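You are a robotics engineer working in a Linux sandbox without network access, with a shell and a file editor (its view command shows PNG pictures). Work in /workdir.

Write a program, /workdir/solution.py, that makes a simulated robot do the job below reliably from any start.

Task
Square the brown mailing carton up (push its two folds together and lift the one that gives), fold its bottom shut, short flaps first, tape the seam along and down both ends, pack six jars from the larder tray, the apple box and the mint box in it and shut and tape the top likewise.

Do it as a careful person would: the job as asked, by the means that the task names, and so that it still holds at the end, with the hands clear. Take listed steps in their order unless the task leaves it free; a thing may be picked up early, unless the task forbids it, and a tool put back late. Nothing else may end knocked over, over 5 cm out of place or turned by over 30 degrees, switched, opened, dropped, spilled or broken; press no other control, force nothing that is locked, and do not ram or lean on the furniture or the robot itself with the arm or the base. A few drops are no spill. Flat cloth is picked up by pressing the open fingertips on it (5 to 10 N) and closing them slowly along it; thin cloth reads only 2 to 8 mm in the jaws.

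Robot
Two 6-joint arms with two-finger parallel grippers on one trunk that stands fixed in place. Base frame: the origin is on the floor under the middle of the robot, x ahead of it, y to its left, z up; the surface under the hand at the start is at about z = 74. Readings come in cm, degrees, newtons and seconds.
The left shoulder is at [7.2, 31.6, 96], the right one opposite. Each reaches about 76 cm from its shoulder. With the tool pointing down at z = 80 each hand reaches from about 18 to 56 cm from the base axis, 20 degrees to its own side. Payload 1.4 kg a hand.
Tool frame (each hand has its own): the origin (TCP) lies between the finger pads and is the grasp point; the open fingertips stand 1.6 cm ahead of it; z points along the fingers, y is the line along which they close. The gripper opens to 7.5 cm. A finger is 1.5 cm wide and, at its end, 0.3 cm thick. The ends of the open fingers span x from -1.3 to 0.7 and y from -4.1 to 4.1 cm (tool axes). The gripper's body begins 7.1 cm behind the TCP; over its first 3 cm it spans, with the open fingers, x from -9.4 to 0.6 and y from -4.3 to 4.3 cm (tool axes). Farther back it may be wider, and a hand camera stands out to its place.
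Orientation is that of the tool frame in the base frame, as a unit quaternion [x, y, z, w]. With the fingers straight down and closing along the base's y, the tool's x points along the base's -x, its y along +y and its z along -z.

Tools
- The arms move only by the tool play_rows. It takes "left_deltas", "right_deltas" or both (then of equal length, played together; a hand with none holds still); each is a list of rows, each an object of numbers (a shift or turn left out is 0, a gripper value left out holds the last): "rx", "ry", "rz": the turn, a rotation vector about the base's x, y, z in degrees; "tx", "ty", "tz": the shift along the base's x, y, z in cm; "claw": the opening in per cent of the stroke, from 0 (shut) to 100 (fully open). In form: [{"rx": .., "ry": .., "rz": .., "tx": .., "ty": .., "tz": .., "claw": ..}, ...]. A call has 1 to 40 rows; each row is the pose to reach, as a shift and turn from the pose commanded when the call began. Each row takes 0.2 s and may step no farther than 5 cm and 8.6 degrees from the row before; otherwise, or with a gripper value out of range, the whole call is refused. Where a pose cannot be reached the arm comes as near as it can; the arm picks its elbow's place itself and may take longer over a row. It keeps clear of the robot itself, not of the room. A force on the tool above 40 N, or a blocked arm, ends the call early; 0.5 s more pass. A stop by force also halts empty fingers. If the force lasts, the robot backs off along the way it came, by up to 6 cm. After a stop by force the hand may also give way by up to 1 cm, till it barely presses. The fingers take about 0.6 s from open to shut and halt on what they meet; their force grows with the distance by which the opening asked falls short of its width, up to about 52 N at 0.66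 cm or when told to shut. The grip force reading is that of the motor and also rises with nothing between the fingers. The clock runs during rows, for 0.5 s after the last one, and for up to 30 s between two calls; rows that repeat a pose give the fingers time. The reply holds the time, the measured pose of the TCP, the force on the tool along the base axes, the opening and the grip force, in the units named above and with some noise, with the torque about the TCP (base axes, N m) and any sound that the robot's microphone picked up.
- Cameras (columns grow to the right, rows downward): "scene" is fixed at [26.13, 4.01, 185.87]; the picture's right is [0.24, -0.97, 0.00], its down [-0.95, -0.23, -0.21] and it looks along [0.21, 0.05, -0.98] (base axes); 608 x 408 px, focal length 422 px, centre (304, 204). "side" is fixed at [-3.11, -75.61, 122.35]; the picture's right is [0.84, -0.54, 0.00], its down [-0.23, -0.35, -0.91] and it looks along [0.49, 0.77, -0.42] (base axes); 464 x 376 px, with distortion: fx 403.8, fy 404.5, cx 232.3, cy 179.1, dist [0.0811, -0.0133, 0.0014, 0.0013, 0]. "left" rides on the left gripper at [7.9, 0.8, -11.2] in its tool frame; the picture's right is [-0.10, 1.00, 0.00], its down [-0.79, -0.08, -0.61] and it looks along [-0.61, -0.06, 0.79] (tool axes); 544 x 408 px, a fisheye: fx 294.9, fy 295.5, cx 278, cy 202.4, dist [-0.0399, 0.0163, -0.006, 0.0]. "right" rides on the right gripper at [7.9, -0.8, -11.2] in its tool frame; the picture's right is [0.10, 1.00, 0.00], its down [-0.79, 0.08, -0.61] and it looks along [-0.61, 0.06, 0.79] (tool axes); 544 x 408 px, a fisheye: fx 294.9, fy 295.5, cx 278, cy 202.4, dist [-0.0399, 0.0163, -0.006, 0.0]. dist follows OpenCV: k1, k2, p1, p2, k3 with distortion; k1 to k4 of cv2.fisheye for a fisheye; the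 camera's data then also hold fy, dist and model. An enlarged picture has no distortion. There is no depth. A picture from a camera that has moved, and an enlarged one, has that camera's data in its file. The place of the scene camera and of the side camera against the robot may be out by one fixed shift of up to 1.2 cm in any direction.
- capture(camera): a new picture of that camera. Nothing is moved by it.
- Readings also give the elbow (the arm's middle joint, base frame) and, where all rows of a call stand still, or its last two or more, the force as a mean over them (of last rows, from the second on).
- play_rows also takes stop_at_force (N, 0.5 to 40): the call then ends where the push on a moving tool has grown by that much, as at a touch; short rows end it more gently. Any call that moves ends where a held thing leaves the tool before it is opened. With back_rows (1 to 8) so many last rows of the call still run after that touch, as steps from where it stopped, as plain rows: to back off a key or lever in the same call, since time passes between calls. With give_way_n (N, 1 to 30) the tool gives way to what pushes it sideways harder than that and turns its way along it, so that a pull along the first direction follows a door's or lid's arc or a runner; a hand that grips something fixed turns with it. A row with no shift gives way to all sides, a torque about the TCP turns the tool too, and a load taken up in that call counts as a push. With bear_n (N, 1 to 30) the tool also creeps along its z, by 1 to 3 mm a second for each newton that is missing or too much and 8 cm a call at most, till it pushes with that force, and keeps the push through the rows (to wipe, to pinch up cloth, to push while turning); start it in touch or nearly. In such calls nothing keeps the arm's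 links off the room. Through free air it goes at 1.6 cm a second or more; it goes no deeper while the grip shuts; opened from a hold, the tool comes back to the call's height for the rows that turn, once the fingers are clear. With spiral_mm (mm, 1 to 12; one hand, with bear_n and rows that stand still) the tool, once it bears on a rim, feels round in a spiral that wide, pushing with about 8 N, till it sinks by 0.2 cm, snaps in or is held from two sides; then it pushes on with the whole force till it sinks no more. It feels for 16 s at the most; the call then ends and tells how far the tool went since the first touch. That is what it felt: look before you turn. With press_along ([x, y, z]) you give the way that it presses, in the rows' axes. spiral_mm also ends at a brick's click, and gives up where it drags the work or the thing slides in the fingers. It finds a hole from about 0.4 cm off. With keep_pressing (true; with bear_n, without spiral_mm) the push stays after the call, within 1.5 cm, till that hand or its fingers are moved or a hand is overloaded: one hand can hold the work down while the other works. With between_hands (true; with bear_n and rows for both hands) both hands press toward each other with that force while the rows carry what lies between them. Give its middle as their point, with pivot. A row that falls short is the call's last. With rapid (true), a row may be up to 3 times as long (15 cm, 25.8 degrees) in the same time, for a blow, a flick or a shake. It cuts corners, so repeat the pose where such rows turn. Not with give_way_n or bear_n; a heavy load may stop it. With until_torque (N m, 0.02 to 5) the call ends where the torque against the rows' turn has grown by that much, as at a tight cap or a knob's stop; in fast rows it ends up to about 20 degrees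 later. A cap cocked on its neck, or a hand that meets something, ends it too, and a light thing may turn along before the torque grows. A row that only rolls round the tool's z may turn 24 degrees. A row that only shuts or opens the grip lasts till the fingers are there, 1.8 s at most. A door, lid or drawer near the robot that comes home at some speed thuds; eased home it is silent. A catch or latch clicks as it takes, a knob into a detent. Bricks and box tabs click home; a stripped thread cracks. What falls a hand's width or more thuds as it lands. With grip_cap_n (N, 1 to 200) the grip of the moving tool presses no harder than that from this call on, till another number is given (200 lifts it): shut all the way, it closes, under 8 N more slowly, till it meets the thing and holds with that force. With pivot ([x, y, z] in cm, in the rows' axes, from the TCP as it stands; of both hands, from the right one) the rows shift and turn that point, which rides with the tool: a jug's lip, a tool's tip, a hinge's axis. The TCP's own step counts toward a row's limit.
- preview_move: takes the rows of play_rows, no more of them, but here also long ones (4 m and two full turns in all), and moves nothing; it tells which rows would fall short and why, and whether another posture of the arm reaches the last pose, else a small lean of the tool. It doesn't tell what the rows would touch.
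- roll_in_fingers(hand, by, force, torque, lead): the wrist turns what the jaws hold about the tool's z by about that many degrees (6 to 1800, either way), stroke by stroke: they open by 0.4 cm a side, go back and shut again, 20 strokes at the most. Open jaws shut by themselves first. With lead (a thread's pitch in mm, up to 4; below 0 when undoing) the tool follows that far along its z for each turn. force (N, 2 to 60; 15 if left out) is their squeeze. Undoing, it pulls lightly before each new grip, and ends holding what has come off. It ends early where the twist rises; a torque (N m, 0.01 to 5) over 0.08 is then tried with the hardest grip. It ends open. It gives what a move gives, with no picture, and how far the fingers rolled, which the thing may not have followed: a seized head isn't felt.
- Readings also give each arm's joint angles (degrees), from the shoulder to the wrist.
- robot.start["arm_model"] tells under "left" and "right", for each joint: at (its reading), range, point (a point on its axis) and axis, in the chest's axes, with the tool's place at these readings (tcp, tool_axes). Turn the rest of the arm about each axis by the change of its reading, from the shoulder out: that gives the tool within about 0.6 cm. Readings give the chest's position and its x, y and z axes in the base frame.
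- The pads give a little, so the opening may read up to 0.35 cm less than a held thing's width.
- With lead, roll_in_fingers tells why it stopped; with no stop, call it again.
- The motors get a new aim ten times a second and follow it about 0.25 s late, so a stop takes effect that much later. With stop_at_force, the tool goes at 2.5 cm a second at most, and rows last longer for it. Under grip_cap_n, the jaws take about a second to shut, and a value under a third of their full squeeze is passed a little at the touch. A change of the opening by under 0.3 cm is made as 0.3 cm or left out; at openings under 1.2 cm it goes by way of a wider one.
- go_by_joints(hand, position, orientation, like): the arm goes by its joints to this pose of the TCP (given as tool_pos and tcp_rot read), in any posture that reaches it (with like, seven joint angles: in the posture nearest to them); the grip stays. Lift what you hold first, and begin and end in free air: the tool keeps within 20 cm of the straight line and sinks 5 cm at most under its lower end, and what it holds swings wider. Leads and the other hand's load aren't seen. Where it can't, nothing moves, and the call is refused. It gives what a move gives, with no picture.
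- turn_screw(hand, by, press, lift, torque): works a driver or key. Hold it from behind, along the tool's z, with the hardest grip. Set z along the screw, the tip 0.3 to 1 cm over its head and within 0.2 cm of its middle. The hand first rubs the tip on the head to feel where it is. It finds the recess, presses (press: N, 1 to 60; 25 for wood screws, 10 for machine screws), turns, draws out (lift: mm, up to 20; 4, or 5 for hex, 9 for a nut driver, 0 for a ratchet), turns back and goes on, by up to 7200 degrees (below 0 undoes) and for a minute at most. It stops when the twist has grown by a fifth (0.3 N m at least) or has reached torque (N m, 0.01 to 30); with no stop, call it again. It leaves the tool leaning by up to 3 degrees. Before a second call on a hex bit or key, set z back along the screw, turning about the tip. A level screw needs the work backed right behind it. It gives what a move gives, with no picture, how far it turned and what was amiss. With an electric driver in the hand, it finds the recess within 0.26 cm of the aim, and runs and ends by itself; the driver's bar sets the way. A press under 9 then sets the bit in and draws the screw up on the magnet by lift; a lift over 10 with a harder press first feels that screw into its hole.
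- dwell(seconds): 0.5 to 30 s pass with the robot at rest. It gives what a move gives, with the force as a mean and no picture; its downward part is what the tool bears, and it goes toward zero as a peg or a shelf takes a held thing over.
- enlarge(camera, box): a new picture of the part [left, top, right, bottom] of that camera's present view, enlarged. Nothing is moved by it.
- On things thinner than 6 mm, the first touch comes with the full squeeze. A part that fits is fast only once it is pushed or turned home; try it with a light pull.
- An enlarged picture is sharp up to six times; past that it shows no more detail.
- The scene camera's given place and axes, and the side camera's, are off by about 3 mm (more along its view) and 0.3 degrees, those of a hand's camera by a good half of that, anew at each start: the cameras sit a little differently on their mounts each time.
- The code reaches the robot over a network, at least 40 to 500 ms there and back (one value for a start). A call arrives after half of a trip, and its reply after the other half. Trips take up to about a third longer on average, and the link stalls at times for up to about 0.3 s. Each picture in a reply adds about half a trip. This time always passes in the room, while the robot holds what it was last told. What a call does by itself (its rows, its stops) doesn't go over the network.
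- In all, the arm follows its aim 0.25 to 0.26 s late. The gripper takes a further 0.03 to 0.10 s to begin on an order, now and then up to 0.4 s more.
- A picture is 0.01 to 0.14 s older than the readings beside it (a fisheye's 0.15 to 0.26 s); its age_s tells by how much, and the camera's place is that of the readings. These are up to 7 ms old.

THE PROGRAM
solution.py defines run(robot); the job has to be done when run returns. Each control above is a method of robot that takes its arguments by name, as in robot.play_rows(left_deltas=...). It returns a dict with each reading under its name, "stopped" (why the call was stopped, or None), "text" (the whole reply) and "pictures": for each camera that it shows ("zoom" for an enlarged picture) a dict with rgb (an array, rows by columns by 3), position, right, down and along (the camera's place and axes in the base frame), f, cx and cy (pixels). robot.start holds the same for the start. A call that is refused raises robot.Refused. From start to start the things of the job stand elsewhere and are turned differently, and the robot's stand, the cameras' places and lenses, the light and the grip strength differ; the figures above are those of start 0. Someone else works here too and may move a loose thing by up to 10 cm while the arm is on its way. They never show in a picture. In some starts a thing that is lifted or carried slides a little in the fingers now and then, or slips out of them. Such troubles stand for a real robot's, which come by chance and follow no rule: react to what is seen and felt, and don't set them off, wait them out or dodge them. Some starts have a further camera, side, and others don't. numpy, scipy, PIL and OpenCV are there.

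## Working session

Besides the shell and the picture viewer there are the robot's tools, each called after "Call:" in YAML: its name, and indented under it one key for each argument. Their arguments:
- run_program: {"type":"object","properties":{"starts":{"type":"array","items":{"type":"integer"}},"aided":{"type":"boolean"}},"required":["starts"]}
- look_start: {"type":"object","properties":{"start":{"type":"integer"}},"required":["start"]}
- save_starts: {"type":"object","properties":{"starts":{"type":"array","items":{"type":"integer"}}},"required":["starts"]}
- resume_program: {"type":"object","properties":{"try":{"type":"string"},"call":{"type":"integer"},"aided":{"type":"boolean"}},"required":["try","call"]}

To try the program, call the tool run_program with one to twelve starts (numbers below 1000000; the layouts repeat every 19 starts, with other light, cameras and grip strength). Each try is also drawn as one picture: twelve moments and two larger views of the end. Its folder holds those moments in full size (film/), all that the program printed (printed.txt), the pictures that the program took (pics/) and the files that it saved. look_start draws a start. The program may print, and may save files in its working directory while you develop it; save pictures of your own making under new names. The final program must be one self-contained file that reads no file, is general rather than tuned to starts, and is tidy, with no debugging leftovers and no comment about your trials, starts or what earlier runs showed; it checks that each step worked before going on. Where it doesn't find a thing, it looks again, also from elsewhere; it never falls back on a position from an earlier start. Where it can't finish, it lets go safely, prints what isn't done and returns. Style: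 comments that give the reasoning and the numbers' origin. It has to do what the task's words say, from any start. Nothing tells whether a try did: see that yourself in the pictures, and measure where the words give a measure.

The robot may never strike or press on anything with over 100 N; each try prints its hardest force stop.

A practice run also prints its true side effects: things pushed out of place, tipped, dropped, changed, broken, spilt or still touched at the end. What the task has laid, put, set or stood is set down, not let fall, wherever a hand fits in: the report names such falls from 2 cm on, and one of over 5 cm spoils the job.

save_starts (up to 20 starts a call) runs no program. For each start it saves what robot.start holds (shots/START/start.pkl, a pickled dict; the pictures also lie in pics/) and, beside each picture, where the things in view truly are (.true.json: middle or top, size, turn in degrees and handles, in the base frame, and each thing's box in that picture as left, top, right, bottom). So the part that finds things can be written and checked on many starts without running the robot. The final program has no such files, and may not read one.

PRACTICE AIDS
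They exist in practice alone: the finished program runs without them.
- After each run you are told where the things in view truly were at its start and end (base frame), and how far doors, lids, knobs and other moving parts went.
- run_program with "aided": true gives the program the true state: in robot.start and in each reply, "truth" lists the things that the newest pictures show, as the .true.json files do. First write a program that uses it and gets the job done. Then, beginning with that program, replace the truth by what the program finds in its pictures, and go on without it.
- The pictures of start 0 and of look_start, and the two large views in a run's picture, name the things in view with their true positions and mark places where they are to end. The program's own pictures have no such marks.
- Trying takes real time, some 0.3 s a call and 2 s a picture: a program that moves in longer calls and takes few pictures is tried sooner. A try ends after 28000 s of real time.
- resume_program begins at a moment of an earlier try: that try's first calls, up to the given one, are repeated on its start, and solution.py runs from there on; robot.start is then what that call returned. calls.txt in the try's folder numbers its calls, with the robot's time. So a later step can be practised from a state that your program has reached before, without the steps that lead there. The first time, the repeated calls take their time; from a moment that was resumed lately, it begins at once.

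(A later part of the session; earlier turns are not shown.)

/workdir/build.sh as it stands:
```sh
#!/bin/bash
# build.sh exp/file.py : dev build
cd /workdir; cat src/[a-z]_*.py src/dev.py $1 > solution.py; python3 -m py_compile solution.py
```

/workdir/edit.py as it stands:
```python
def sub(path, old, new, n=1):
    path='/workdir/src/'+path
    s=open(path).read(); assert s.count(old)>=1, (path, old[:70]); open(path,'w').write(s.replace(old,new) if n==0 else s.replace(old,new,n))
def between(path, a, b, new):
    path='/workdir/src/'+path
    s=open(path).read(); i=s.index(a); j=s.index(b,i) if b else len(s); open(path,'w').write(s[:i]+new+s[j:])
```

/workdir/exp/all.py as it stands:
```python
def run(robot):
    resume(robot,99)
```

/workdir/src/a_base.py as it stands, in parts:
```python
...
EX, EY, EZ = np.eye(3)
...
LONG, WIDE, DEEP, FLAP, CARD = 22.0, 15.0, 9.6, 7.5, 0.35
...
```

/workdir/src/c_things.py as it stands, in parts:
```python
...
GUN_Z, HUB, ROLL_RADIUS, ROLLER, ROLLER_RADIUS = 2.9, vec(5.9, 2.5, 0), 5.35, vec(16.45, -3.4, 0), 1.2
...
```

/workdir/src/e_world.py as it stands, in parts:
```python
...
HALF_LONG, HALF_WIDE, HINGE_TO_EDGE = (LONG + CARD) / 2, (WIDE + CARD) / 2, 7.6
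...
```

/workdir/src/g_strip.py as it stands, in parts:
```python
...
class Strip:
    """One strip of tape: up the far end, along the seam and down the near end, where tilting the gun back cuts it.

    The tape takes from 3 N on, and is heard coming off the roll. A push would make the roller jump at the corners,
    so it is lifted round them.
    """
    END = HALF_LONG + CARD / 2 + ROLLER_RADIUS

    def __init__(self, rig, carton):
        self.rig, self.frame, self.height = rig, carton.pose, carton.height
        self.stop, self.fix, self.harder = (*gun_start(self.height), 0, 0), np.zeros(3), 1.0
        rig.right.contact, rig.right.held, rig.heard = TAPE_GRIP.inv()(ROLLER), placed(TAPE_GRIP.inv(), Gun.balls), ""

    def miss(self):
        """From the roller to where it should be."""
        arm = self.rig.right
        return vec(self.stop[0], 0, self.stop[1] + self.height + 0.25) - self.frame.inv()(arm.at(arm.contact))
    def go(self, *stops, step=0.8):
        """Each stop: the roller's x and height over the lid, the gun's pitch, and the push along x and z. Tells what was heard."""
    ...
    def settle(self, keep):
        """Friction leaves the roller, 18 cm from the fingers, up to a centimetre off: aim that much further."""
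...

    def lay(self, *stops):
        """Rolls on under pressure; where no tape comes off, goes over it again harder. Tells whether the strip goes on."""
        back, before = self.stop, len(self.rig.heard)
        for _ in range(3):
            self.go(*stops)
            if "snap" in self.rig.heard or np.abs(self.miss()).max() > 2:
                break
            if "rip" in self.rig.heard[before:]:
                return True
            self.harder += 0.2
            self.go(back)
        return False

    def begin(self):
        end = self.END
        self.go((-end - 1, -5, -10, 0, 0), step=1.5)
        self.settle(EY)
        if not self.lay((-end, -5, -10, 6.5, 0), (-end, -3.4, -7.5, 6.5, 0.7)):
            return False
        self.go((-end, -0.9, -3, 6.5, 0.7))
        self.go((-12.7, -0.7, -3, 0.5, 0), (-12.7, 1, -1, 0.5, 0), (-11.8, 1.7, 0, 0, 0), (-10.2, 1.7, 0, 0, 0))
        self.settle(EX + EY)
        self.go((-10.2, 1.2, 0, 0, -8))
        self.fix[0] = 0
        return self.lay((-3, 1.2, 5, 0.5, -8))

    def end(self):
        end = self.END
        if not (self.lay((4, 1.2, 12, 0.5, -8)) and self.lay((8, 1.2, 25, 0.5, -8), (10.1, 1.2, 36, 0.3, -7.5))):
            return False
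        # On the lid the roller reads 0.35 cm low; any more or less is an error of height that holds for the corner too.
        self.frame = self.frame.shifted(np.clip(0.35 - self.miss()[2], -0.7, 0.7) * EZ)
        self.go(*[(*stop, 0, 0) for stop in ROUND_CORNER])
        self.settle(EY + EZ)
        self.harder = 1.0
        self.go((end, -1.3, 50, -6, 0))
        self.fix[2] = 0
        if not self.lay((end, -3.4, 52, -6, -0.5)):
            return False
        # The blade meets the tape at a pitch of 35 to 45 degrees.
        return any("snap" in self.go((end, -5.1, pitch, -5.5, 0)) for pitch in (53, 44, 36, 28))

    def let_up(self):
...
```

```bash
cd /workdir; python3 - <<'E'
exec(open('/workdir/edit.py').read())
sub('g_strip.py','''    END = HALF_LONG + CARD / 2 + ROLLER_RADIUS
''','''    END = HALF_LONG + CARD / 2 + ROLLER_RADIUS
    DOWN = -4.5     # just short of the end walls' middle: a strip that crosses it snaps, and a new one starts
''')
sub('g_strip.py','''    def lay(self, *stops):
        """Rolls on under pressure; where no tape comes off, goes over it again harder. Tells whether the strip goes on."""
        back, before = self.stop, len(self.rig.heard)
        for _ in range(3):
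            self.go(*stops)
''','''    def lay(self, *stops, first=False):
        """Rolls on under pressure; where no tape comes off, goes over it again harder. Tells whether the strip goes on."""
        back, before = self.stop, len(self.rig.heard)
        for _ in range(3):
            self.go(*stops)
            if first:
                self.rig.heard = self.rig.heard.rpartition("snap")[2]
''')
sub('g_strip.py','''        self.go((-end - 1, -5, -10, 0, 0), step=1.5)
        self.settle(EY)
        if not self.lay((-end, -5, -10, 6.5, 0), (-end, -3.4, -7.5, 6.5, 0.7)):
''','''        self.go((-end - 1, self.DOWN, -10, 0, 0), step=1.5)
        self.settle(EY)
        if not self.lay((-end, self.DOWN, -10, 6.5, 0), (-end, -3.2, -7.5, 6.5, 0.7), first=True):
''')
sub('g_strip.py','''        return any("snap" in self.go((end, -5.1, pitch, -5.5, 0)) for pitch in (53, 44, 36, 28))
''','''        sounds = (self.go((end, self.DOWN, pitch, -5.5, 0)) for pitch in (53, 44, 36, 28))
        return any(heard.rfind("snap") > heard.rfind("rip") for heard in sounds)
''')
E
grep -n "note(" src/[a-i]_*.py | cut -c1-150; grep -n "5\.1\|-5," src/f_plan.py; ./build.sh exp/all.py; OMP_NUM_THREADS=1 python3 dryall.py 4 | tail -3
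```

```text
src/c_things.py:229:        Bench.note(None, "askew", round(score(pose)), pose(HUB).round(1), pose.R[2].round(2))
src/c_things.py:242:    Bench.note(None, "hub", shift, float(scores.max()))
src/g_strip.py:40:        Bench.note(self, "roller", self.stop[:2], self.miss())
src/h_bench.py:102:        self.note("fits", thing.name, [(round(float(s), 2), p(thing.middle).round(1).tolist()) for s, p in fits[:6]])
src/h_bench.py:264:        self.note("shift", thing.name, len(now), direct, margin, move and (move[1][0], move[0](thing.middle).round(1), move[0].R[2]
src/h_bench.py:308:        self.note("drag", side, top, shift, first.R[:, 2], margin)
src/h_bench.py:328:            self.note("right gun", gun.pose(HUB), gun.pose.R[2], handy)
src/i_job.py:56:        self.note("margins", a, b, c, d, e)
src/i_job.py:89:            self.note("fit", view, fit)
src/i_job.py:188:            self.note("shrunk", rise, span, shrunk)
src/i_job.py:365:        self.note("level", which, arm.at(arm.contact)[2] - arm.aim(arm.contact)[2])
src/i_job.py:406:        self.note("strip", whole, strip.harder)
src/i_job.py:502:            self.note("blocked", frame.inv()(arm.at.p) - hold.p)
src/i_job.py:512:        self.note("packed", thing.name, found and frame.inv()(found.p) - frame.inv()(thing.pose.p))
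src/i_job.py:573:                self.note("MISHAP", mishap)
55:    guns = [gun_at(height, *p) for p in ((-16, -5, -10), (-10, 1.7, 0), (8, 1.2, 25), (12.55, -5, 50), (12.55, -5, 26))]
[220] 0s shift jar 6 22 True 6.73 ('left', array([38. , 27. , 77.3]), array([0., 0., 1.]))
[258] 0s shift mint box 5 True 3.88 ('right', array([ 41. , -57. ,  77.6]), array([0., 0., 1.]))
[345] 0s shift tape gun 19 True 2.65 ('right', array([ 58.4, -37.4,  76.9]), array([0., 0., 1.]))
```

Call:
run_program:
  starts: [200,201,202,203,204,205,206,207]

```text
start 200: the program ran to its end; ended at 1294 s after 540 calls; force stops 0; side effects: none; picture: runs/073_start200/film.png
truly, at the start (base frame, cm): brown mailing carton middle [37.1, 5.1, 74.2], turned -98.0 degrees; jar middle [36.6, 27.3, 77.7], turned -90.0 degrees; brown mailing carton inside top [32.9, 5.7, 81.8], turned -98.0 degrees; jar middle [52.4, 35.7, 77.7], turned -90.0 degrees; jar middle [36.6, 35.7, 77.7], turned -99.0 degrees; jar middle [52.4, 27.3, 77.7], turned -81.0 degrees; jar middle [44.5, 35.7, 77.7], turned -81.0 degrees; jar middle [44.5, 27.3, 77.7], turned -99.0 degrees; apple box middle [38.1, -44.0, 77.6], turned -94.0 degrees; mint box middle [54.6, -44.8, 77.6], turned -81.0 degrees; brown mailing carton back bottom flap middle [26.4, -8.5, 75.1], turned to 0.0 degrees (shut 90.0, open 0.0); brown mailing carton right bottom flap middle [26.3, -12.0, 74.4], turned to -0.0 degrees (shut 90.0, open 0.0); brown mailing carton back wall middle [34.9, -9.7, 75.1], turned to 178.0 degrees (shut 90.0, open 0.0); brown mailing carton right wall middle [34.4, -13.2, 74.4], turned to 2.0 degrees (shut 90.0, open 0.0); brown mailing carton front bottom flap middle [28.5, 6.4, 74.2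], turned to 0.0 degrees (shut 90.0, open 0.0); brown mailing carton left bottom flap middle [29.4, 9.8, 74.8], turned to 0.0 degrees (shut 90.0, open 0.0)
truly, at the end (base frame, cm): brown mailing carton middle [45.1, 3.4, 79.0], turned -49.0 degrees; jar middle [33.1, -1.3, 78.0], turned -43.0 degrees; brown mailing carton inside top [39.3, -1.6, 74.8], turned -49.0 degrees; jar middle [33.6, 3.8, 78.0], turned -150.0 degrees; jar middle [40.1, 3.3, 78.0], turned -174.0 degrees; jar middle [38.4, -1.4, 77.6], turned -142.0 degrees; jar middle [43.7, -0.7, 77.9], turned 95.0 degrees; jar middle [36.8, -6.1, 77.8], turned 12.0 degrees; apple box middle [46.4, -5.9, 78.3], turned -45.0 degrees; mint box middle [41.3, -9.8, 78.3], turned -99.0 degrees; larder tray middle [44.5, 31.5, 74.7], turned -90.0 degrees; red tape gun middle [48.7, -27.5, 76.9], turned -11.0 degrees; brown mailing carton left wall middle [32.2, 6.6, 79.0], turned to 87.4 degrees (shut 90.0, open 0.0); brown mailing carton left top flap middle [34.8, 3.9, 83.4], turned to 90.0 degrees (shut 90.0, open 0.0); brown mailing carton back wall middle [33.9, -7.1, 79.0], turned to 92.6 degrees (shut 90.0, open 0.0); brown mailing carton back top flap middle [36.8, -4.6, 83.8], turned to 90.3 degrees (shut 90.0, open 0.0)
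truly, parts that move: brown mailing carton back bottom flap turns from 90 (shut) to 0 (open) degrees: 0 at the start, -11.6 to 90.4 on the way, 90 at the end; brown mailing carton right bottom flap turns from 90 (shut) to 0 (open) degrees: -0 at the start, -0 to 106 on the way, 89.7 at the end; brown mailing carton back wall turns from 90 (shut) to 0 (open) degrees: 178 at the start, 45 to 178 on the way, 92.6 at the end; brown mailing carton right wall turns from 90 (shut) to 0 (open) degrees: 2 at the start, 2 to 135 on the way, 87.4 at the end; brown mailing carton front bottom flap turns from 90 (shut) to 0 (open) degrees: 0 at the start, -0.6 to 90.3 on the way, 90 at the end; brown mailing carton left bottom flap turns from 90 (shut) to 0 (open) degrees: 0 at the start, 0 to 99.9 on the way, 89.7 at the end; brown mailing carton back top flap turns from 90 (shut) to 0 (open) degrees: 0 at the start, 0 to 90.3 on the way, 90.3 at the end; brown mailing carton right top flap turns from 90 (shut) to 0 (open) degrees: -0 at the start, -0 to 100.8 on the way, 90 at the end
DONE up to 18

start 201: the program ran to its end; ended at 1148 s after 489 calls; force stops 0; side effects: none; picture: runs/073_start201/film.png
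truly, at the start (base frame, cm): brown mailing carton middle [38.7, 4.3, 74.2], turned -87.0 degrees; jar middle [52.4, 22.3, 77.7], turned -81.0 degrees; brown mailing carton inside top [34.5, 4.1, 81.8], turned -87.0 degrees; jar middle [36.6, 22.3, 77.7], turned -90.0 degrees; jar middle [52.4, 30.7, 77.7], turned -90.0 degrees; jar middle [44.5, 30.7, 77.7], turned -81.0 degrees; jar middle [36.6, 30.7, 77.7], turned -99.0 degrees; jar middle [44.5, 22.3, 77.7], turned -99.0 degrees; apple box middle [40.7, -49.7, 77.6], turned -75.0 degrees; mint box middle [50.8, -50.4, 77.6], turned -96.0 degrees; brown mailing carton back bottom flap middle [30.8, -11.1, 75.1], turned to 0.0 degrees (shut 90.0, open 0.0); brown mailing carton front bottom flap middle [30.0, 3.9, 74.2], turned to 0.0 degrees (shut 90.0, open 0.0); brown mailing carton right bottom flap middle [31.4, -14.6, 74.4], turned to -0.0 degrees (shut 90.0, open 0.0); brown mailing carton left bottom flap middle [30.3, 7.4, 74.8], turned to 0.0 degrees (shut 90.0, open 0.0); brown mailing carton back wall middle [39.5, -10.7, 75.1], turned to 178.0 degrees (shut 90.0, open 0.0); brown mailing carton right wall middle [39.7, -14.2, 74.4], turned to 2.0 degrees (shut 90.0, open 0.0)
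truly, at the end (base frame, cm): brown mailing carton middle [44.1, 5.3, 79.0], turned -43.0 degrees; jar middle [32.5, -0.7, 78.0], turned -34.0 degrees; brown mailing carton inside top [38.8, -0.2, 74.8], turned -43.0 degrees; jar middle [32.8, 4.3, 78.0], turned -141.0 degrees; jar middle [39.5, 4.8, 78.0], turned -140.0 degrees; jar middle [38.8, -0.2, 77.6], turned -133.0 degrees; jar middle [43.8, 1.7, 77.9], turned -142.0 degrees; jar middle [36.8, -4.7, 77.8], turned -106.0 degrees; apple box middle [46.3, -3.8, 78.3], turned 140.0 degrees; mint box middle [41.5, -8.1, 78.3], turned -94.0 degrees; red tape gun middle [46.4, -33.5, 76.9], turned -8.0 degrees; larder tray middle [44.5, 26.5, 74.7], turned -90.0 degrees; brown mailing carton left wall middle [30.8, 7.3, 79.0], turned to 88.8 degrees (shut 90.0, open 0.0); brown mailing carton left top flap middle [33.6, 4.8, 83.4], turned to 90.0 degrees (shut 90.0, open 0.0); brown mailing carton back wall middle [33.8, -6.0, 79.0], turned to 91.2 degrees (shut 90.0, open 0.0); brown mailing carton back top flap middle [36.4, -3.2, 83.8], turned to 90.3 degrees (shut 90.0, open 0.0)
truly, parts that move: brown mailing carton back bottom flap turns from 90 (shut) to 0 (open) degrees: 0 at the start, -10.9 to 90.4 on the way, 90 at the end; brown mailing carton front bottom flap turns from 90 (shut) to 0 (open) degrees: 0 at the start, -1.4 to 90.3 on the way, 90 at the end; brown mailing carton right bottom flap turns from 90 (shut) to 0 (open) degrees: -0 at the start, -0 to 106.8 on the way, 89.7 at the end; brown mailing carton left bottom flap turns from 90 (shut) to 0 (open) degrees: 0 at the start, 0 to 100.8 on the way, 89.7 at the end; brown mailing carton back wall turns from 90 (shut) to 0 (open) degrees: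 178 at the start, 45 to 178 on the way, 91.2 at the end; brown mailing carton right wall turns from 90 (shut) to 0 (open) degrees: 2 at the start, 2 to 135 on the way, 88.8 at the end; brown mailing carton right top flap turns from 90 (shut) to 0 (open) degrees: -0 at the start, -1.4 to 100.8 on the way, 90 at the end; brown mailing carton back top flap turns from 90 (shut) to 0 (open) degrees: 0 at the start, -1.4 to 90.3 on the way, 90.3 at the end
DONE up to 18

start 202: the program ran to its end; ended at 986 s after 501 calls; force stops 0; side effects: none; picture: runs/073_start202/film.png
truly, at the start (base frame, cm): brown mailing carton middle [39.3, 5.3, 74.2], turned -110.0 degrees; jar middle [52.4, 40.7, 77.7], turned -90.0 degrees; brown mailing carton inside top [35.3, 6.7, 81.9], turned -110.0 degrees; jar middle [44.5, 32.3, 77.7], turned -99.0 degrees; jar middle [44.5, 40.7, 77.7], turned -81.0 degrees; jar middle [52.4, 32.3, 77.7], turned -81.0 degrees; jar middle [36.6, 40.7, 77.7], turned -99.0 degrees; jar middle [36.6, 32.3, 77.7], turned -90.0 degrees; apple box middle [38.8, -41.8, 77.6], turned -91.0 degrees; mint box middle [50.1, -40.0, 77.6], turned -107.0 degrees; brown mailing carton back bottom flap middle [26.1, -5.9, 75.1], turned to 0.0 degrees (shut 90.0, open 0.0); brown mailing carton right bottom flap middle [25.3, -9.4, 74.4], turned to -0.0 degrees (shut 90.0, open 0.0); brown mailing carton back wall middle [34.2, -8.9, 75.1], turned to 178.0 degrees (shut 90.0, open 0.0); brown mailing carton front bottom flap middle [31.1, 8.2, 74.2], turned to 0.0 degrees (shut 90.0, open 0.0); brown mailing carton back top flap middle [42.3, -11.8, 75.1], turned to 0.4 degrees (shut 90.0, open 0.0); brown mailing carton left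 bottom flap middle [32.7, 11.3, 74.9], turned to 0.0 degrees (shut 90.0, open 0.0)
truly, at the end (base frame, cm): brown mailing carton middle [46.7, 3.6, 79.0], turned -50.0 degrees; jar middle [34.4, -0.7, 78.0], turned -38.0 degrees; brown mailing carton inside top [40.8, -1.4, 74.8], turned -50.0 degrees; jar middle [34.8, 4.6, 78.0], turned -160.0 degrees; jar middle [41.2, 4.6, 78.0], turned 167.0 degrees; jar middle [40.3, -0.9, 77.6], turned -126.0 degrees; jar middle [45.2, 0.2, 77.8], turned -173.0 degrees; jar middle [38.0, -5.3, 77.8], turned -3.0 degrees; apple box middle [47.9, -5.7, 78.3], turned -47.0 degrees; mint box middle [42.5, -9.4, 78.3], turned -101.0 degrees; larder tray middle [44.5, 36.5, 74.7], turned -90.0 degrees; red tape gun middle [47.9, -20.6, 76.9], turned 3.0 degrees; brown mailing carton left wall middle [33.6, 7.1, 79.0], turned to 89.1 degrees (shut 90.0, open 0.0); brown mailing carton left top flap middle [36.1, 4.2, 83.4], turned to 90.0 degrees (shut 90.0, open 0.0); brown mailing carton back wall middle [35.0, -6.5, 79.0], turned to 90.9 degrees (shut 90.0, open 0.0); brown mailing carton back top flap middle [38.0, -4.0, 83.8], turned to 90.3 degrees (shut 90.0, open 0.0)
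truly, parts that move: brown mailing carton back bottom flap turns from 90 (shut) to 0 (open) degrees: 0 at the start, -12.7 to 90.4 on the way, 90 at the end; brown mailing carton right bottom flap turns from 90 (shut) to 0 (open) degrees: -0 at the start, -0 to 106.9 on the way, 89.7 at the end; brown mailing carton back wall turns from 90 (shut) to 0 (open) degrees: 178 at the start, 45 to 178 on the way, 90.9 at the end; brown mailing carton front bottom flap turns from 90 (shut) to 0 (open) degrees: 0 at the start, 0 to 90.3 on the way, 90.1 at the end; brown mailing carton back top flap turns from 90 (shut) to 0 (open) degrees: 0.4 at the start, -0.7 to 90.3 on the way, 90.3 at the end; brown mailing carton left bottom flap turns from 90 (shut) to 0 (open) degrees: 0 at the start, 0 to 102.8 on the way, 89.7 at the end; brown mailing carton left wall turns from 90 (shut) to 0 (open) degrees: 2 at the start, 2 to 102.4 on the way, 89.1 at the end; brown mailing carton left top flap turns from 90 (shut) to 0 (open) degrees: 0 at the start, -0.2 to 99 on the way, 90 at the end
DONE up to 18

start 203: the program ran to its end; ended at 922 s after 467 calls; force stops 0; side effects: none; picture: runs/073_start203/film.png
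truly, at the start (base frame, cm): brown mailing carton middle [43.8, 6.1, 74.2], turned -67.0 degrees; jar middle [49.5, 32.3, 77.7], turned -99.0 degrees; brown mailing carton inside top [39.9, 4.4, 81.9], turned -67.0 degrees; jar middle [41.6, 32.3, 77.7], turned -90.0 degrees; jar middle [57.4, 32.3, 77.7], turned -81.0 degrees; jar middle [41.6, 40.7, 77.7], turned -99.0 degrees; jar middle [57.4, 40.7, 77.7], turned -90.0 degrees; jar middle [49.5, 40.7, 77.7], turned -81.0 degrees; apple box middle [44.9, -39.4, 77.6], turned -81.0 degrees; mint box middle [57.8, -40.6, 77.6], turned -71.0 degrees; brown mailing carton front bottom flap middle [35.8, 2.7, 74.2], turned to 0.0 degrees (shut 90.0, open 0.0); brown mailing carton left bottom flap middle [34.8, 6.1, 74.8], turned to 0.0 degrees (shut 90.0, open 0.0); brown mailing carton back bottom flap middle [41.7, -11.1, 75.1], turned to 0.3 degrees (shut 90.0, open 0.0); brown mailing carton left wall middle [42.4, 9.3, 74.8], turned to 2.0 degrees (shut 90.0, open 0.0); brown mailing carton back wall middle [49.6, -7.7, 75.1], turned to 178.0 degrees (shut 90.0, open 0.0); brown mailing carton left top flap middle [50.0, 12.6, 74.8], turned to 0.0 degrees (shut 90.0, open 0.0)
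truly, at the end (base frame, cm): brown mailing carton middle [47.8, 3.5, 79.0], turned -51.0 degrees; jar middle [35.9, -0.9, 78.0], turned -52.0 degrees; brown mailing carton inside top [41.8, -1.4, 74.8], turned -51.0 degrees; jar middle [36.2, 4.4, 78.0], turned -155.0 degrees; jar middle [42.6, 4.4, 78.0], turned -103.0 degrees; jar middle [41.9, -0.8, 77.6], turned -145.0 degrees; jar middle [46.9, -0.2, 77.9], turned -122.0 degrees; jar middle [39.7, -5.3, 77.8], turned 66.0 degrees; apple box middle [48.9, -6.0, 78.3], turned -48.0 degrees; mint box middle [43.5, -9.7, 78.3], turned -102.0 degrees; larder tray middle [49.5, 36.5, 74.7], turned -90.0 degrees; brown mailing carton left wall middle [34.9, 7.1, 79.0], turned to 88.0 degrees (shut 90.0, open 0.0); red tape gun middle [54.4, -23.0, 76.9], turned -8.0 degrees; brown mailing carton back wall middle [36.2, -6.6, 79.0], turned to 92.0 degrees (shut 90.0, open 0.0); brown mailing carton back top flap middle [39.2, -4.2, 83.8], turned to 90.3 degrees (shut 90.0, open 0.0); brown mailing carton right top flap middle [46.6, -7.4, 83.4], turned to 90.0 degrees (shut 90.0, open 0.0)
truly, parts that move: brown mailing carton front bottom flap turns from 90 (shut) to 0 (open) degrees: 0 at the start, 0 to 90.3 on the way, 90 at the end; brown mailing carton left bottom flap turns from 90 (shut) to 0 (open) degrees: 0 at the start, 0 to 100.5 on the way, 89.7 at the end; brown mailing carton back bottom flap turns from 90 (shut) to 0 (open) degrees: 0.3 at the start, -11.3 to 90.4 on the way, 90 at the end; brown mailing carton left wall turns from 90 (shut) to 0 (open) degrees: 2 at the start, 2 to 135 on the way, 88 at the end; brown mailing carton back wall turns from 90 (shut) to 0 (open) degrees: 178 at the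 start, 45 to 178 on the way, 92 at the end; brown mailing carton left top flap turns from 90 (shut) to 0 (open) degrees: 0 at the start, 0 to 99.3 on the way, 90 at the end; brown mailing carton front top flap turns from 90 (shut) to 0 (open) degrees: 0 at the start, -11.4 to 90.4 on the way, 90.3 at the end; brown mailing carton right bottom flap turns from 90 (shut) to 0 (open) degrees: -0 at the start, -0 to 107.1 on the way, 89.7 at the end
DONE up to 18

start 204: the program ran to its end; ended at 523 s after 224 calls; force stops 0; side effects: none; picture: runs/073_start204/film.png
truly, at the start (base frame, cm): jar middle [49.5, 45.7, 77.7], turned -81.0 degrees; brown mailing carton inside top [43.8, 17.5, 81.8], turned -90.0 degrees; jar middle [41.6, 37.3, 77.7], turned -90.0 degrees; jar middle [49.5, 37.3, 77.7], turned -99.0 degrees; jar middle [57.4, 45.7, 77.7], turned -90.0 degrees; jar middle [57.4, 37.3, 77.7], turned -81.0 degrees; jar middle [41.6, 45.7, 77.7], turned -99.0 degrees; apple box middle [45.5, -33.0, 77.6], turned -90.0 degrees; mint box middle [56.5, -33.0, 77.6], turned -90.0 degrees; brown mailing carton back bottom flap middle [39.4, 2.5, 75.1], turned to 0.0 degrees (shut 90.0, open 0.0); brown mailing carton right bottom flap middle [39.8, -1.0, 74.4], turned to -0.0 degrees (shut 90.0, open 0.0); brown mailing carton front bottom flap middle [39.4, 17.5, 74.2], turned to 0.0 degrees (shut 90.0, open 0.0); brown mailing carton back wall middle [48.1, 2.5, 75.1], turned to 178.0 degrees (shut 90.0, open 0.0); brown mailing carton left bottom flap middle [39.8, 21.0, 74.8], turned to 0.0 degrees (shut 90.0, open 0.0); brown mailing carton right wall middle [48.0, -1.0, 74.4], turned to 2.0 degrees (shut 90.0, open 0.0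); brown mailing carton left wall middle [48.1, 21.0, 74.8], turned to 2.0 degrees (shut 90.0, open 0.0)
truly, at the end (base frame, cm): brown mailing carton middle [32.1, -15.3, 86.4], turned -62.0 degrees; jar middle [49.5, 45.7, 77.7], turned -81.0 degrees; brown mailing carton inside top [38.8, -11.7, 90.6], turned -62.0 degrees; jar middle [41.6, 37.3, 77.7], turned -90.0 degrees; jar middle [49.5, 37.3, 77.7], turned -99.0 degrees; jar middle [57.4, 45.7, 77.7], turned -90.0 degrees; jar middle [57.4, 37.3, 77.7], turned -81.0 degrees; jar middle [41.6, 45.7, 77.7], turned -99.0 degrees; apple box middle [45.5, -33.0, 77.6], turned -90.0 degrees; mint box middle [56.5, -33.0, 77.6], turned -90.0 degrees; red tape gun middle [32.9, -39.1, 76.9], turned 71.0 degrees; brown mailing carton right wall middle [44.2, -21.8, 86.4], turned to 88.7 degrees (shut 90.0, open 0.0); brown mailing carton right bottom flap middle [42.5, -18.3, 90.8], turned to 89.7 degrees (shut 90.0, open 0.0); brown mailing carton front bottom flap middle [35.4, -13.5, 91.2], turned to 89.8 degrees (shut 90.0, open 0.0); larder tray middle [49.5, 41.5, 74.7], turned -90.0 degrees; brown mailing carton right top flap middle [44.2, -21.8, 78.2], turned to 0.0 degrees (shut 90.0, open 0.0)
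truly, parts that move: brown mailing carton back bottom flap turns from 90 (shut) to 0 (open) degrees: 0 at the start, -10.4 to 90.4 on the way, 89.9 at the end; brown mailing carton right bottom flap turns from 90 (shut) to 0 (open) degrees: -0 at the start, -0 to 109.2 on the way, 89.7 at the end; brown mailing carton front bottom flap turns from 90 (shut) to 0 (open) degrees: 0 at the start, -0.1 to 90.3 on the way, 89.8 at the end; brown mailing carton back wall turns from 90 (shut) to 0 (open) degrees: 178 at the start, 45 to 178 on the way, 91.4 at the end; brown mailing carton left bottom flap turns from 90 (shut) to 0 (open) degrees: 0 at the start, 0 to 103.2 on the way, 89.7 at the end; brown mailing carton right wall turns from 90 (shut) to 0 (open) degrees: 2 at the start, 2 to 135 on the way, 88.7 at the end; brown mailing carton left wall turns from 90 (shut) to 0 (open) degrees: 2 at the start, 2 to 97.2 on the way, 88.6 at the end; brown mailing carton left top flap turns from 90 (shut) to 0 (open) degrees: 0 at the start, 0 to 0.4 on the way, 0.4 at the end
FAILED 6 tape the bottom cannot make out the carton

start 205: the program ran to its end; ended at 1100 s after 515 calls; force stops 0; side effects: none; picture: runs/073_start205/film.png
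truly, at the start (base frame, cm): brown mailing carton middle [43.5, 17.1, 74.2], turned -88.0 degrees; jar middle [49.5, 37.3, 77.7], turned -99.0 degrees; brown mailing carton inside top [39.2, 17.0, 81.8], turned -88.0 degrees; jar middle [57.4, 45.7, 77.7], turned -90.0 degrees; jar middle [41.6, 37.3, 77.7], turned -90.0 degrees; jar middle [49.5, 45.7, 77.7], turned -81.0 degrees; jar middle [41.6, 45.7, 77.7], turned -99.0 degrees; jar middle [57.4, 37.3, 77.7], turned -81.0 degrees; apple box middle [47.4, -34.6, 77.6], turned -64.0 degrees; mint box middle [56.5, -35.3, 77.6], turned -87.0 degrees; brown mailing carton back bottom flap middle [35.2, 1.9, 75.1], turned to 0.0 degrees (shut 90.0, open 0.0); brown mailing carton back wall middle [43.9, 2.2, 75.1], turned to 178.0 degrees (shut 90.0, open 0.0); brown mailing carton front bottom flap middle [34.8, 16.9, 74.2], turned to 0.0 degrees (shut 90.0, open 0.0); brown mailing carton left bottom flap middle [35.1, 20.4, 74.8], turned to 0.0 degrees (shut 90.0, open 0.0); brown mailing carton back top flap middle [52.5, 2.4, 75.1], turned to 0.0 degrees (shut 90.0, open 0.0); brown mailing carton left wall middle [43.4, 20.7, 74.8], turned to 2.0 degrees (shut 90.0, open 0.0)
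truly, at the end (base frame, cm): brown mailing carton middle [45.8, 6.2, 79.0], turned -40.0 degrees; jar middle [34.2, -0.5, 78.0], turned -23.0 degrees; brown mailing carton inside top [40.8, 0.4, 74.8], turned -40.0 degrees; jar middle [34.3, 4.5, 78.0], turned -132.0 degrees; jar middle [40.6, 6.3, 78.0], turned -111.0 degrees; jar middle [40.6, 0.6, 77.6], turned -84.0 degrees; jar middle [45.2, 2.6, 77.9], turned 33.0 degrees; jar middle [39.0, -4.1, 77.8], turned -36.0 degrees; apple box middle [48.6, -2.9, 78.3], turned -37.0 degrees; mint box middle [44.0, -7.5, 78.3], turned -91.0 degrees; larder tray middle [49.5, 41.5, 74.7], turned -90.0 degrees; brown mailing carton left wall middle [32.5, 7.4, 79.0], turned to 87.4 degrees (shut 90.0, open 0.0); brown mailing carton left top flap middle [35.5, 5.1, 83.4], turned to 90.0 degrees (shut 90.0, open 0.0); brown mailing carton back wall middle [36.3, -5.9, 79.0], turned to 92.6 degrees (shut 90.0, open 0.0); brown mailing carton back top flap middle [38.8, -3.0, 83.8], turned to 90.3 degrees (shut 90.0, open 0.0); red tape gun middle [54.2, -17.2, 76.9], turned 4.0 degrees
truly, parts that move: brown mailing carton back bottom flap turns from 90 (shut) to 0 (open) degrees: 0 at the start, -10.2 to 90.4 on the way, 90 at the end; brown mailing carton back wall turns from 90 (shut) to 0 (open) degrees: 178 at the start, 45 to 178 on the way, 92.6 at the end; brown mailing carton front bottom flap turns from 90 (shut) to 0 (open) degrees: 0 at the start, -1.4 to 90.3 on the way, 90 at the end; brown mailing carton left bottom flap turns from 90 (shut) to 0 (open) degrees: 0 at the start, 0 to 100.5 on the way, 89.7 at the end; brown mailing carton back top flap turns from 90 (shut) to 0 (open) degrees: 0 at the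 start, -1.4 to 90.3 on the way, 90.3 at the end; brown mailing carton left wall turns from 90 (shut) to 0 (open) degrees: 2 at the start, 2 to 102.5 on the way, 87.4 at the end; brown mailing carton left top flap turns from 90 (shut) to 0 (open) degrees: 0 at the start, -0.7 to 100.3 on the way, 90 at the end; brown mailing carton front top flap turns from 90 (shut) to 0 (open) degrees: 0 at the start, -12.9 to 90.4 on the way, 90.3 at the end
DONE up to 18

start 206: the program ran to its end; ended at 952 s after 450 calls; force stops 0; side effects: none; picture: runs/073_start206/film.png
truly, at the start (base frame, cm): brown mailing carton middle [40.5, 8.6, 74.2], turned -95.0 degrees; jar middle [36.6, 32.3, 77.7], turned -90.0 degrees; brown mailing carton inside top [36.3, 8.9, 81.8], turned -95.0 degrees; jar middle [44.5, 40.7, 77.7], turned -81.0 degrees; jar middle [52.4, 40.7, 77.7], turned -90.0 degrees; jar middle [44.5, 32.3, 77.7], turned -99.0 degrees; jar middle [52.4, 32.3, 77.7], turned -81.0 degrees; jar middle [36.6, 40.7, 77.7], turned -99.0 degrees; apple box middle [42.1, -37.8, 77.6], turned -76.0 degrees; mint box middle [49.2, -38.5, 77.6], turned -74.0 degrees; larder tray middle [44.5, 36.5, 74.7], turned -90.0 degrees; brown mailing carton left bottom flap middle [32.5, 12.7, 74.8], turned to 0.0 degrees (shut 90.0, open 0.0); red tape gun middle [48.7, -25.5, 76.9], turned 6.0 degrees; brown mailing carton left wall middle [40.8, 12.1, 74.8], turned to 2.0 degrees (shut 90.0, open 0.0); brown mailing carton front bottom flap middle [31.9, 9.3, 74.2], turned to 0.0 degrees (shut 90.0, open 0.0); brown mailing carton left top flap middle [49.0, 11.4, 74.8], turned to 0.0 degrees (shut 90.0, open 0.0)
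truly, at the end (base frame, cm): brown mailing carton middle [44.6, 1.7, 79.0], turned -50.0 degrees; jar middle [32.3, -3.3, 78.0], turned -38.0 degrees; brown mailing carton inside top [38.8, -3.3, 74.8], turned -50.0 degrees; jar middle [33.1, 2.0, 78.0], turned -159.0 degrees; jar middle [39.4, 2.4, 78.0], turned 168.0 degrees; jar middle [38.3, -3.2, 77.6], turned -123.0 degrees; jar middle [43.5, -1.8, 77.9], turned -160.0 degrees; jar middle [36.0, -7.8, 77.8], turned 14.0 degrees; apple box middle [45.9, -7.7, 78.3], turned -46.0 degrees; mint box middle [40.8, -11.4, 78.3], turned 80.0 degrees; larder tray middle [44.5, 36.5, 74.7], turned -90.0 degrees; red tape gun middle [48.6, -25.4, 76.9], turned 6.0 degrees; brown mailing carton back wall middle [33.2, -8.6, 79.0], turned to 91.3 degrees (shut 90.0, open 0.0); brown mailing carton back top flap middle [36.1, -6.1, 83.8], turned to 90.3 degrees (shut 90.0, open 0.0); brown mailing carton right top flap middle [43.6, -9.1, 83.4], turned to 90.0 degrees (shut 90.0, open 0.0); brown mailing carton left wall middle [31.6, 5.0, 79.0], turned to 88.7 degrees (shut 90.0, open 0.0)
truly, parts that move: brown mailing carton left bottom flap turns from 90 (shut) to 0 (open) degrees: 0 at the start, 0 to 103.8 on the way, 89.7 at the end; brown mailing carton left wall turns from 90 (shut) to 0 (open) degrees: 2 at the start, 2 to 102.3 on the way, 88.7 at the end; brown mailing carton front bottom flap turns from 90 (shut) to 0 (open) degrees: 0 at the start, -1.3 to 90.3 on the way, 90.1 at the end; brown mailing carton left top flap turns from 90 (shut) to 0 (open) degrees: 0 at the start, 0 to 97.1 on the way, 90 at the end; brown mailing carton right wall turns from 90 (shut) to 0 (open) degrees: 2 at the start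, 2 to 135 on the way, 88.7 at the end; brown mailing carton right top flap turns from 90 (shut) to 0 (open) degrees: -0 at the start, -0 to 101 on the way, 90 at the end; brown mailing carton back top flap turns from 90 (shut) to 0 (open) degrees: 0 at the start, -0.9 to 90.3 on the way, 90.3 at the end; brown mailing carton front top flap turns from 90 (shut) to 0 (open) degrees: 0 at the start, -12.1 to 90.4 on the way, 90.3 at the end
DONE up to 18

start 207: the program ran to its end; ended at 1209 s after 517 calls; force stops 1, the hardest at 40 N; side effects: none; picture: runs/073_start207/film.png
truly, at the start (base frame, cm): brown mailing carton middle [41.9, 4.4, 74.2], turned -64.0 degrees; jar middle [49.5, 27.3, 77.7], turned -99.0 degrees; brown mailing carton inside top [38.1, 2.5, 81.8], turned -64.0 degrees; jar middle [41.6, 35.7, 77.7], turned -99.0 degrees; jar middle [49.5, 35.7, 77.7], turned -81.0 degrees; jar middle [57.4, 35.7, 77.7], turned -90.0 degrees; jar middle [57.4, 27.3, 77.7], turned -81.0 degrees; jar middle [41.6, 27.3, 77.7], turned -90.0 degrees; apple box middle [46.9, -43.6, 77.6], turned -105.0 degrees; mint box middle [56.9, -42.1, 77.6], turned -77.0 degrees; brown mailing carton front bottom flap middle [34.2, 0.5, 74.2], turned to 0.0 degrees (shut 90.0, open 0.0); brown mailing carton left bottom flap middle [33.0, 3.9, 74.8], turned to 0.0 degrees (shut 90.0, open 0.0); brown mailing carton back bottom flap middle [40.8, -12.9, 75.1], turned to 0.0 degrees (shut 90.0, open 0.0); brown mailing carton left wall middle [40.4, 7.5, 74.8], turned to 2.0 degrees (shut 90.0, open 0.0); brown mailing carton back wall middle [48.6, -9.1, 75.1], turned to 178.0 degrees (shut 90.0, open 0.0); brown mailing carton left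 top flap middle [47.8, 11.2, 74.8], turned to 0.0 degrees (shut 90.0, open 0.0)
truly, at the end (base frame, cm): brown mailing carton middle [46.9, 4.2, 79.0], turned -49.0 degrees; jar middle [34.8, -1.0, 78.0], turned -38.0 degrees; brown mailing carton inside top [41.1, -0.8, 74.8], turned -49.0 degrees; jar middle [35.6, 4.4, 78.0], turned -158.0 degrees; jar middle [41.8, 5.0, 78.0], turned -117.0 degrees; jar middle [40.7, -0.5, 77.6], turned -123.0 degrees; jar middle [45.6, 0.6, 77.9], turned -114.0 degrees; jar middle [38.8, -5.1, 77.8], turned 58.0 degrees; apple box middle [48.6, -5.2, 78.3], turned -46.0 degrees; mint box middle [43.3, -9.1, 78.3], turned -100.0 degrees; larder tray middle [49.5, 31.5, 74.7], turned -90.0 degrees; red tape gun middle [53.1, -28.5, 76.9], turned -9.0 degrees; brown mailing carton left wall middle [33.9, 7.4, 79.0], turned to 87.6 degrees (shut 90.0, open 0.0); brown mailing carton left top flap middle [36.5, 4.6, 83.4], turned to 90.0 degrees (shut 90.0, open 0.0); brown mailing carton back wall middle [35.7, -6.3, 79.0], turned to 92.4 degrees (shut 90.0, open 0.0); brown mailing carton back top flap middle [38.6, -3.8, 83.8], turned to 90.3 degrees (shut 90.0, open 0.0)
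truly, parts that move: brown mailing carton front bottom flap turns from 90 (shut) to 0 (open) degrees: 0 at the start, -1.5 to 90.3 on the way, 90.1 at the end; brown mailing carton left bottom flap turns from 90 (shut) to 0 (open) degrees: 0 at the start, 0 to 106.1 on the way, 89.7 at the end; brown mailing carton back bottom flap turns from 90 (shut) to 0 (open) degrees: 0 at the start, -13.1 to 90.4 on the way, 90 at the end; brown mailing carton left wall turns from 90 (shut) to 0 (open) degrees: 2 at the start, 2 to 135 on the way, 87.6 at the end; brown mailing carton back wall turns from 90 (shut) to 0 (open) degrees: 178 at the start, 45 to 178 on the way, 92.4 at the end; brown mailing carton left top flap turns from 90 (shut) to 0 (open) degrees: 0 at the start, 0 to 99.3 on the way, 90 at the end; brown mailing carton right bottom flap turns from 90 (shut) to 0 (open) degrees: -0 at the start, -0 to 109.9 on the way, 89.7 at the end; brown mailing carton right wall turns from 90 (shut) to 0 (open) degrees: 2 at the start, 2 to 92.2 on the way, 87.6 at the end
DONE up to 18
```

```bash
cd /workdir; cat mis.sh; ./mis.sh 073 | cut -c1-170 | head -70
```

```text
#!/bin/bash
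for d in runs/$1_*; do echo "== $(basename $d)"; grep "MISHAP\|FAILED\|thud\|blocked\|strip False\|LIMIT.* room -[0-9][0-9]\|passed its\|leant.*[0-9][0-9] N\|Traceback" $d/log.txt | sed 's/play_rows STOPPED: stopped in//; s/  */ /g' | cut -c1-${2:-90} | awk '{k=$0; sub(/^ ?\[[0-9]+\] ([0-9]+s )?/,"",k); if(k!=p)print; p=k}' | head -${3:-12}; done
== 073_start200
[281] 680s blocked [-0.5 -0.64 6.74]
[285] 687s blocked [-1.15 -0.68 6.76]
[289] 694s blocked [-1.22 -0.72 6.79]
[293] 701s blocked [-0.7 -0.04 6.78]
[467] 1111s strip False 1.6
[479] 1141s MISHAP the tape does not hold the flaps from end to end
== 073_start201
[252] 616s blocked [-0.48 -0.53 6.24]
[256] 623s blocked [-1.16 -0.6 6.35]
[260] 629s blocked [-1.39 -0.72 6.38]
[264] 636s blocked [-0.86 -0.08 6.39]
== 073_start202
[428] 838s strip False 1.6
[440] 864s MISHAP the tape does not hold the flaps from end to end
== 073_start203
== 073_start204
[162] 358s strip False 1.0
[174] 386s MISHAP the tape does not hold the flaps from end to end
[198] 446s strip False 1.6
[211] 473s MISHAP the tape does not hold the flaps from end to end
[214] 481s MISHAP cannot make out the carton
FAILED 6 tape the bottom cannot make out the carton
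[222] 481s MISHAP cannot make out the carton
[222] 481s MISHAP the tape gun is out of reach
[224] 481s MISHAP cannot make out the carton
== 073_start205
[271] 594s blocked [ 0.2 -0.48 6.37]
[275] 600s blocked [-1.07 -0.76 6.57]
[279] 606s blocked [-1.34 -0.62 6.64]
[283] 612s blocked [-0.8 -0.02 6.64]
[305] 651s blocked [-1.48 0.7 5.4 ]
[309] 657s blocked [-2. 1.23 6.77]
== 073_start206
== 073_start207
[439] 1026s strip False 1.6
[451] 1054s MISHAP the tape does not hold the flaps from end to end
 [493] row 1 (right hand): the force on the tool passed its limit at 40 N (the reading
[493] 1160s MISHAP an arm ran into something
```

```bash
cd /workdir; awk '/===== 5/,0' runs/073_start204/log.txt | grep -v "roller\|fits" | sed 's/array//g; s/  */ /g' | cut -c1-190 | head -40; ls runs/073_start204/*.png | xargs -n1 basename | tr '\n' ' '
```

```text
===== 5 fold the bottom shut call 107 t 223
[109] 229s C S at (40.8 -9.2 126) moved [-0.3 -0. 0. ] 0 s 6/0.06 A [0, 0, 0, 0] sk -6 
[113] 241s C S at (40.3 -8.3 125) moved [ 1.1 -0.2 0. ] -2 s 10/0.11 A [0, 64, 0, 0] sk -6 
 [114] LIMIT right room -0.8 at row 25/29 [ 33.68 0.96 105.98] [29. 27. 63. 89. 59. 81.]
[115] 250s C S at (40.3 -8.1 125) moved [ 0.1 -0.1 0. ] 0 s 9/0.11 A [0, 64, 0, 0] sk -6 
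[119] 262s C S at (41.6 -9.2 127) moved [-1.6 -0.4 0. ] 2 s 10/0.10 A [60, 64, 0, 0] sk -6 
[121] 266s C S at (41.2 -9.2 124) moved [0.2 0.3 0. ] -3 s 12/0.11 A [60, 64, 0, 0] sk -6 
[125] 276s C S at (41.0 -8.8 124) moved [ 0.5 -0. 0. ] -0 s 12/0.14 A [95, 95, 0, 0] sk -6 
 [128] play_rows STOPPED: stopped in row 12 (left hand): the held thing left the tool; the commanded pose is now the
[130] 286s C S at (40.7 -8.9 124) moved [0.1 0.3 0. ] 0 s 13/0.22 A [95, 95, 52, 0] sk -6 
[133] 295s C S at (41.2 -9.4 127) moved [-0.7 -0.2 0. ] 3 s 14/0.20 A [90, 90, 90, 0] sk -6 
[135] 299s level first -0.19
[139] 304s C S at (41.4 -9.1 128) moved [ 0.1 -0.3 0. ] 1 s 11/0.27 A [90, 90, 90, 0] sk -6 
[143] 313s C S at (42.4 -8.4 127) moved [-0. -1.3 0. ] -0 s 13/0.32 A [90, 90, 90, 36] sk -6 
[146] 320s level second -1.15
CHECKPOINT 5 call 147 time 321.6
===== 6 tape the bottom call 147 t 322
[149] 327s search tape gun fisheye moved [ 0.1 -1.1] up [0. 0. 1.] 
[155] 342s C S at (41.7 -8.9 125) moved [-0. 0.8 0. ] -2 s 25/0.28 A [90, 90, 90, 90] sk -6 
[156] 342s hub [ 0.3 -0.04 -0.19] 0.46
 [158] | heard: rip
 [159] | heard: rip
 [161] | heard: rip
 [162] | heard: rip
[162] 358s strip False 1.0
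 [163] | heard: rip, snap
[174] 386s C S at (39.8 -8.9 119) moved [1.1 1.5 0. ] -7 s 21/0.19 A [90, 90, 90, 90] sk -6 
[174] 386s MISHAP the tape does not hold the flaps from end to end
[176] 392s C S at (47.3 -5.8 119) moved [-0.9 -8.1 0. ] 0 s 3/0.02 A [90, 90, 55, 55] sk -6 
[177] 392s C S at (47.4 -5.8 119) moved [-0.9 -8.1 0. ] 0 s 16/0.10 A [90, 90, 55, 55] sk -6 
[178] 392s C S at (47.3 -5.9 119) moved [-0.9 -8. 0. ] 0 s 2/0.01 A [90, 90, 55, 55] sk -6 
[178] 392s right gun [ 31.67 -33.6 76.9 ] [0. 0. 1.] True
[180] 406s C S at (46.4 -4.2 119) moved [1.8 0. 0. ] 0 s 4/0.03 A [90, 90, 55, 55] sk -6 
[182] 412s level second -1.4
[184] 416s search tape gun fisheye moved [0.4 0.1] up [0. 0. 1.] 
[190] 430s C S at (46.6 -5.1 120) moved [-0.8 0.3 0. ] 0 s 5/0.05 A [90, 90, 90, 90] sk -6 
[191] 430s hub [ 0.34 0. -0.15] 0.46
[198] 446s strip False 1.6
[210] 473s C S at (39.0 -11.6 117) moved [-1.8 9.8 0. ] -2 s 23/0.20 A [90, 90, 90, 90] sk -6 
[211] 473s C S at (39.0 -11.5 117) moved [-1.7 9.8 0. ] -2 s 24/0.21 A [90, 90, 90, 90] sk -6 
film.png find045.png find149.png find184.png held156.png held191.png s00__scene.png s01__side.png see059.png see066.png see069.png see085.png see095.png see098.png see106.png see109.png see113.png see115.png see119.png see121.png see125.png see130.png see133.png see139.png see143.png see155.png see174.png see176.png see177.png see178.png see180.png see190.png see210.png see211.png see213.png see214.png see215.png see216.png see217.png see218.png see221.png see222.png see223.png see224.png 
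```

```bash
cd /workdir; for s in 200 202 207 204; do echo "== $s"; grep -B14 -m1 "strip False" runs/073_start$s/log.txt | grep "roller\|heard\|hub\|strip" | sed 's/array//g; s/  */ /g; s/[0-9]*s roller//' | cut -c1-100; done
```

```text
== 200
[456] 1079s hub [ 0.04 0. -0.03] 0.44
[457]  (-13.55, -4.5) [-0.25 -0.05 -0.06]
 [458] | heard: rip
[458]  (-12.55, -3.2) [-0.62 -0.22 -0.05]
 [459] | heard: rip
[459]  (-12.55, -0.9) [-0.59 -0.22 -0.06]
[460]  (-10.2, 1.7) [ 0.14 0.13 -0.26]
[461]  (-10.2, 1.2) [ 0.25 0.26 -0.45]
[462]  (-3, 1.2) [ 0.69 0.3 -0.44]
[463]  (-10.2, 1.2) [-0.75 -0.08 -0.34]
[464]  (-3, 1.2) [ 0.93 0.25 -0.33]
[465]  (-10.2, 1.2) [-1.25 -0.02 -0.29]
[466]  (-3, 1.2) [ 0.95 0.13 -0.25]
[467]  (-10.2, 1.2) [-1.57 -0.06 -0.24]
[467] 1111s strip False 1.6
== 202
[417] 812s hub [-0.11 0. -0.11] 0.48
[418]  (-13.55, -4.5) [-0.16 0.27 -0.12]
 [419] | heard: rip
[419]  (-12.55, -3.2) [-0.39 0.05 -0.16]
 [420] | heard: rip
[420]  (-12.55, -0.9) [-0.5 0.25 -0.22]
[421]  (-10.2, 1.7) [-0.02 0.39 -0.44]
[422]  (-10.2, 1.2) [-0.06 0.26 -0.4 ]
[423]  (-3, 1.2) [ 0.26 0.5 -0.39]
[424]  (-10.2, 1.2) [-0.58 0.37 -0.34]
[425]  (-3, 1.2) [ 0.5 0.44 -0.42]
[426]  (-10.2, 1.2) [-1.18 0.2 -0.36]
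[427]  (-3, 1.2) [ 0.54 0.36 -0.25]
[428]  (-10.2, 1.2) [-1.83 0.11 -0.23]
[428] 838s strip False 1.6
== 207
[427]  (-12.55, -3.2) [-0.58 -0.06 -0.33]
 [428] | heard: rip
[428]  (-12.55, -0.9) [-0.66 0.08 -0.35]
[429]  (-10.2, 1.7) [ 0.33 0.49 -0.54]
[430]  (-10.2, 1.7) [ 0.09 0.4 -0.54]
[431]  (-10.2, 1.7) [ 0.07 0.44 -0.57]
[432]  (-10.2, 1.7) [ 0.12 0.49 -0.56]
[433]  (-10.2, 1.2) [-0.16 -0.31 -0.98]
[434]  (-3, 1.2) [ 0.72 -0.31 -1.02]
[435]  (-10.2, 1.2) [-2.43 -0.97 -0.83]
[436]  (-3, 1.2) [ 0.95 -0.35 -0.82]
[437]  (-10.2, 1.2) [-1.5 -0.8 -0.76]
[438]  (-3, 1.2) [ 1.16 -0.41 -0.77]
[439]  (-10.2, 1.2) [-1.8 -0.89 -0.68]
[439] 1026s strip False 1.6
== 204
[156] 342s hub [ 0.3 -0.04 -0.19] 0.46
[157]  (-13.55, -4.5) [ 0.18 -0.01 -0.12]
 [158] | heard: rip
[158]  (-12.55, -3.2) [-1.16 -0.28 0.1 ]
 [159] | heard: rip
[159]  (-12.55, -0.9) [-1.12 -0.11 0.06]
[160]  (-10.2, 1.7) [ 0.15 0.29 -0.24]
 [161] | heard: rip
[161]  (-10.2, 1.2) [ 1.28 -1.99 3.06]
 [162] | heard: rip
[162]  (-3, 1.2) [ 6.87 -3.25 2.94]
[162] 358s strip False 1.0
```

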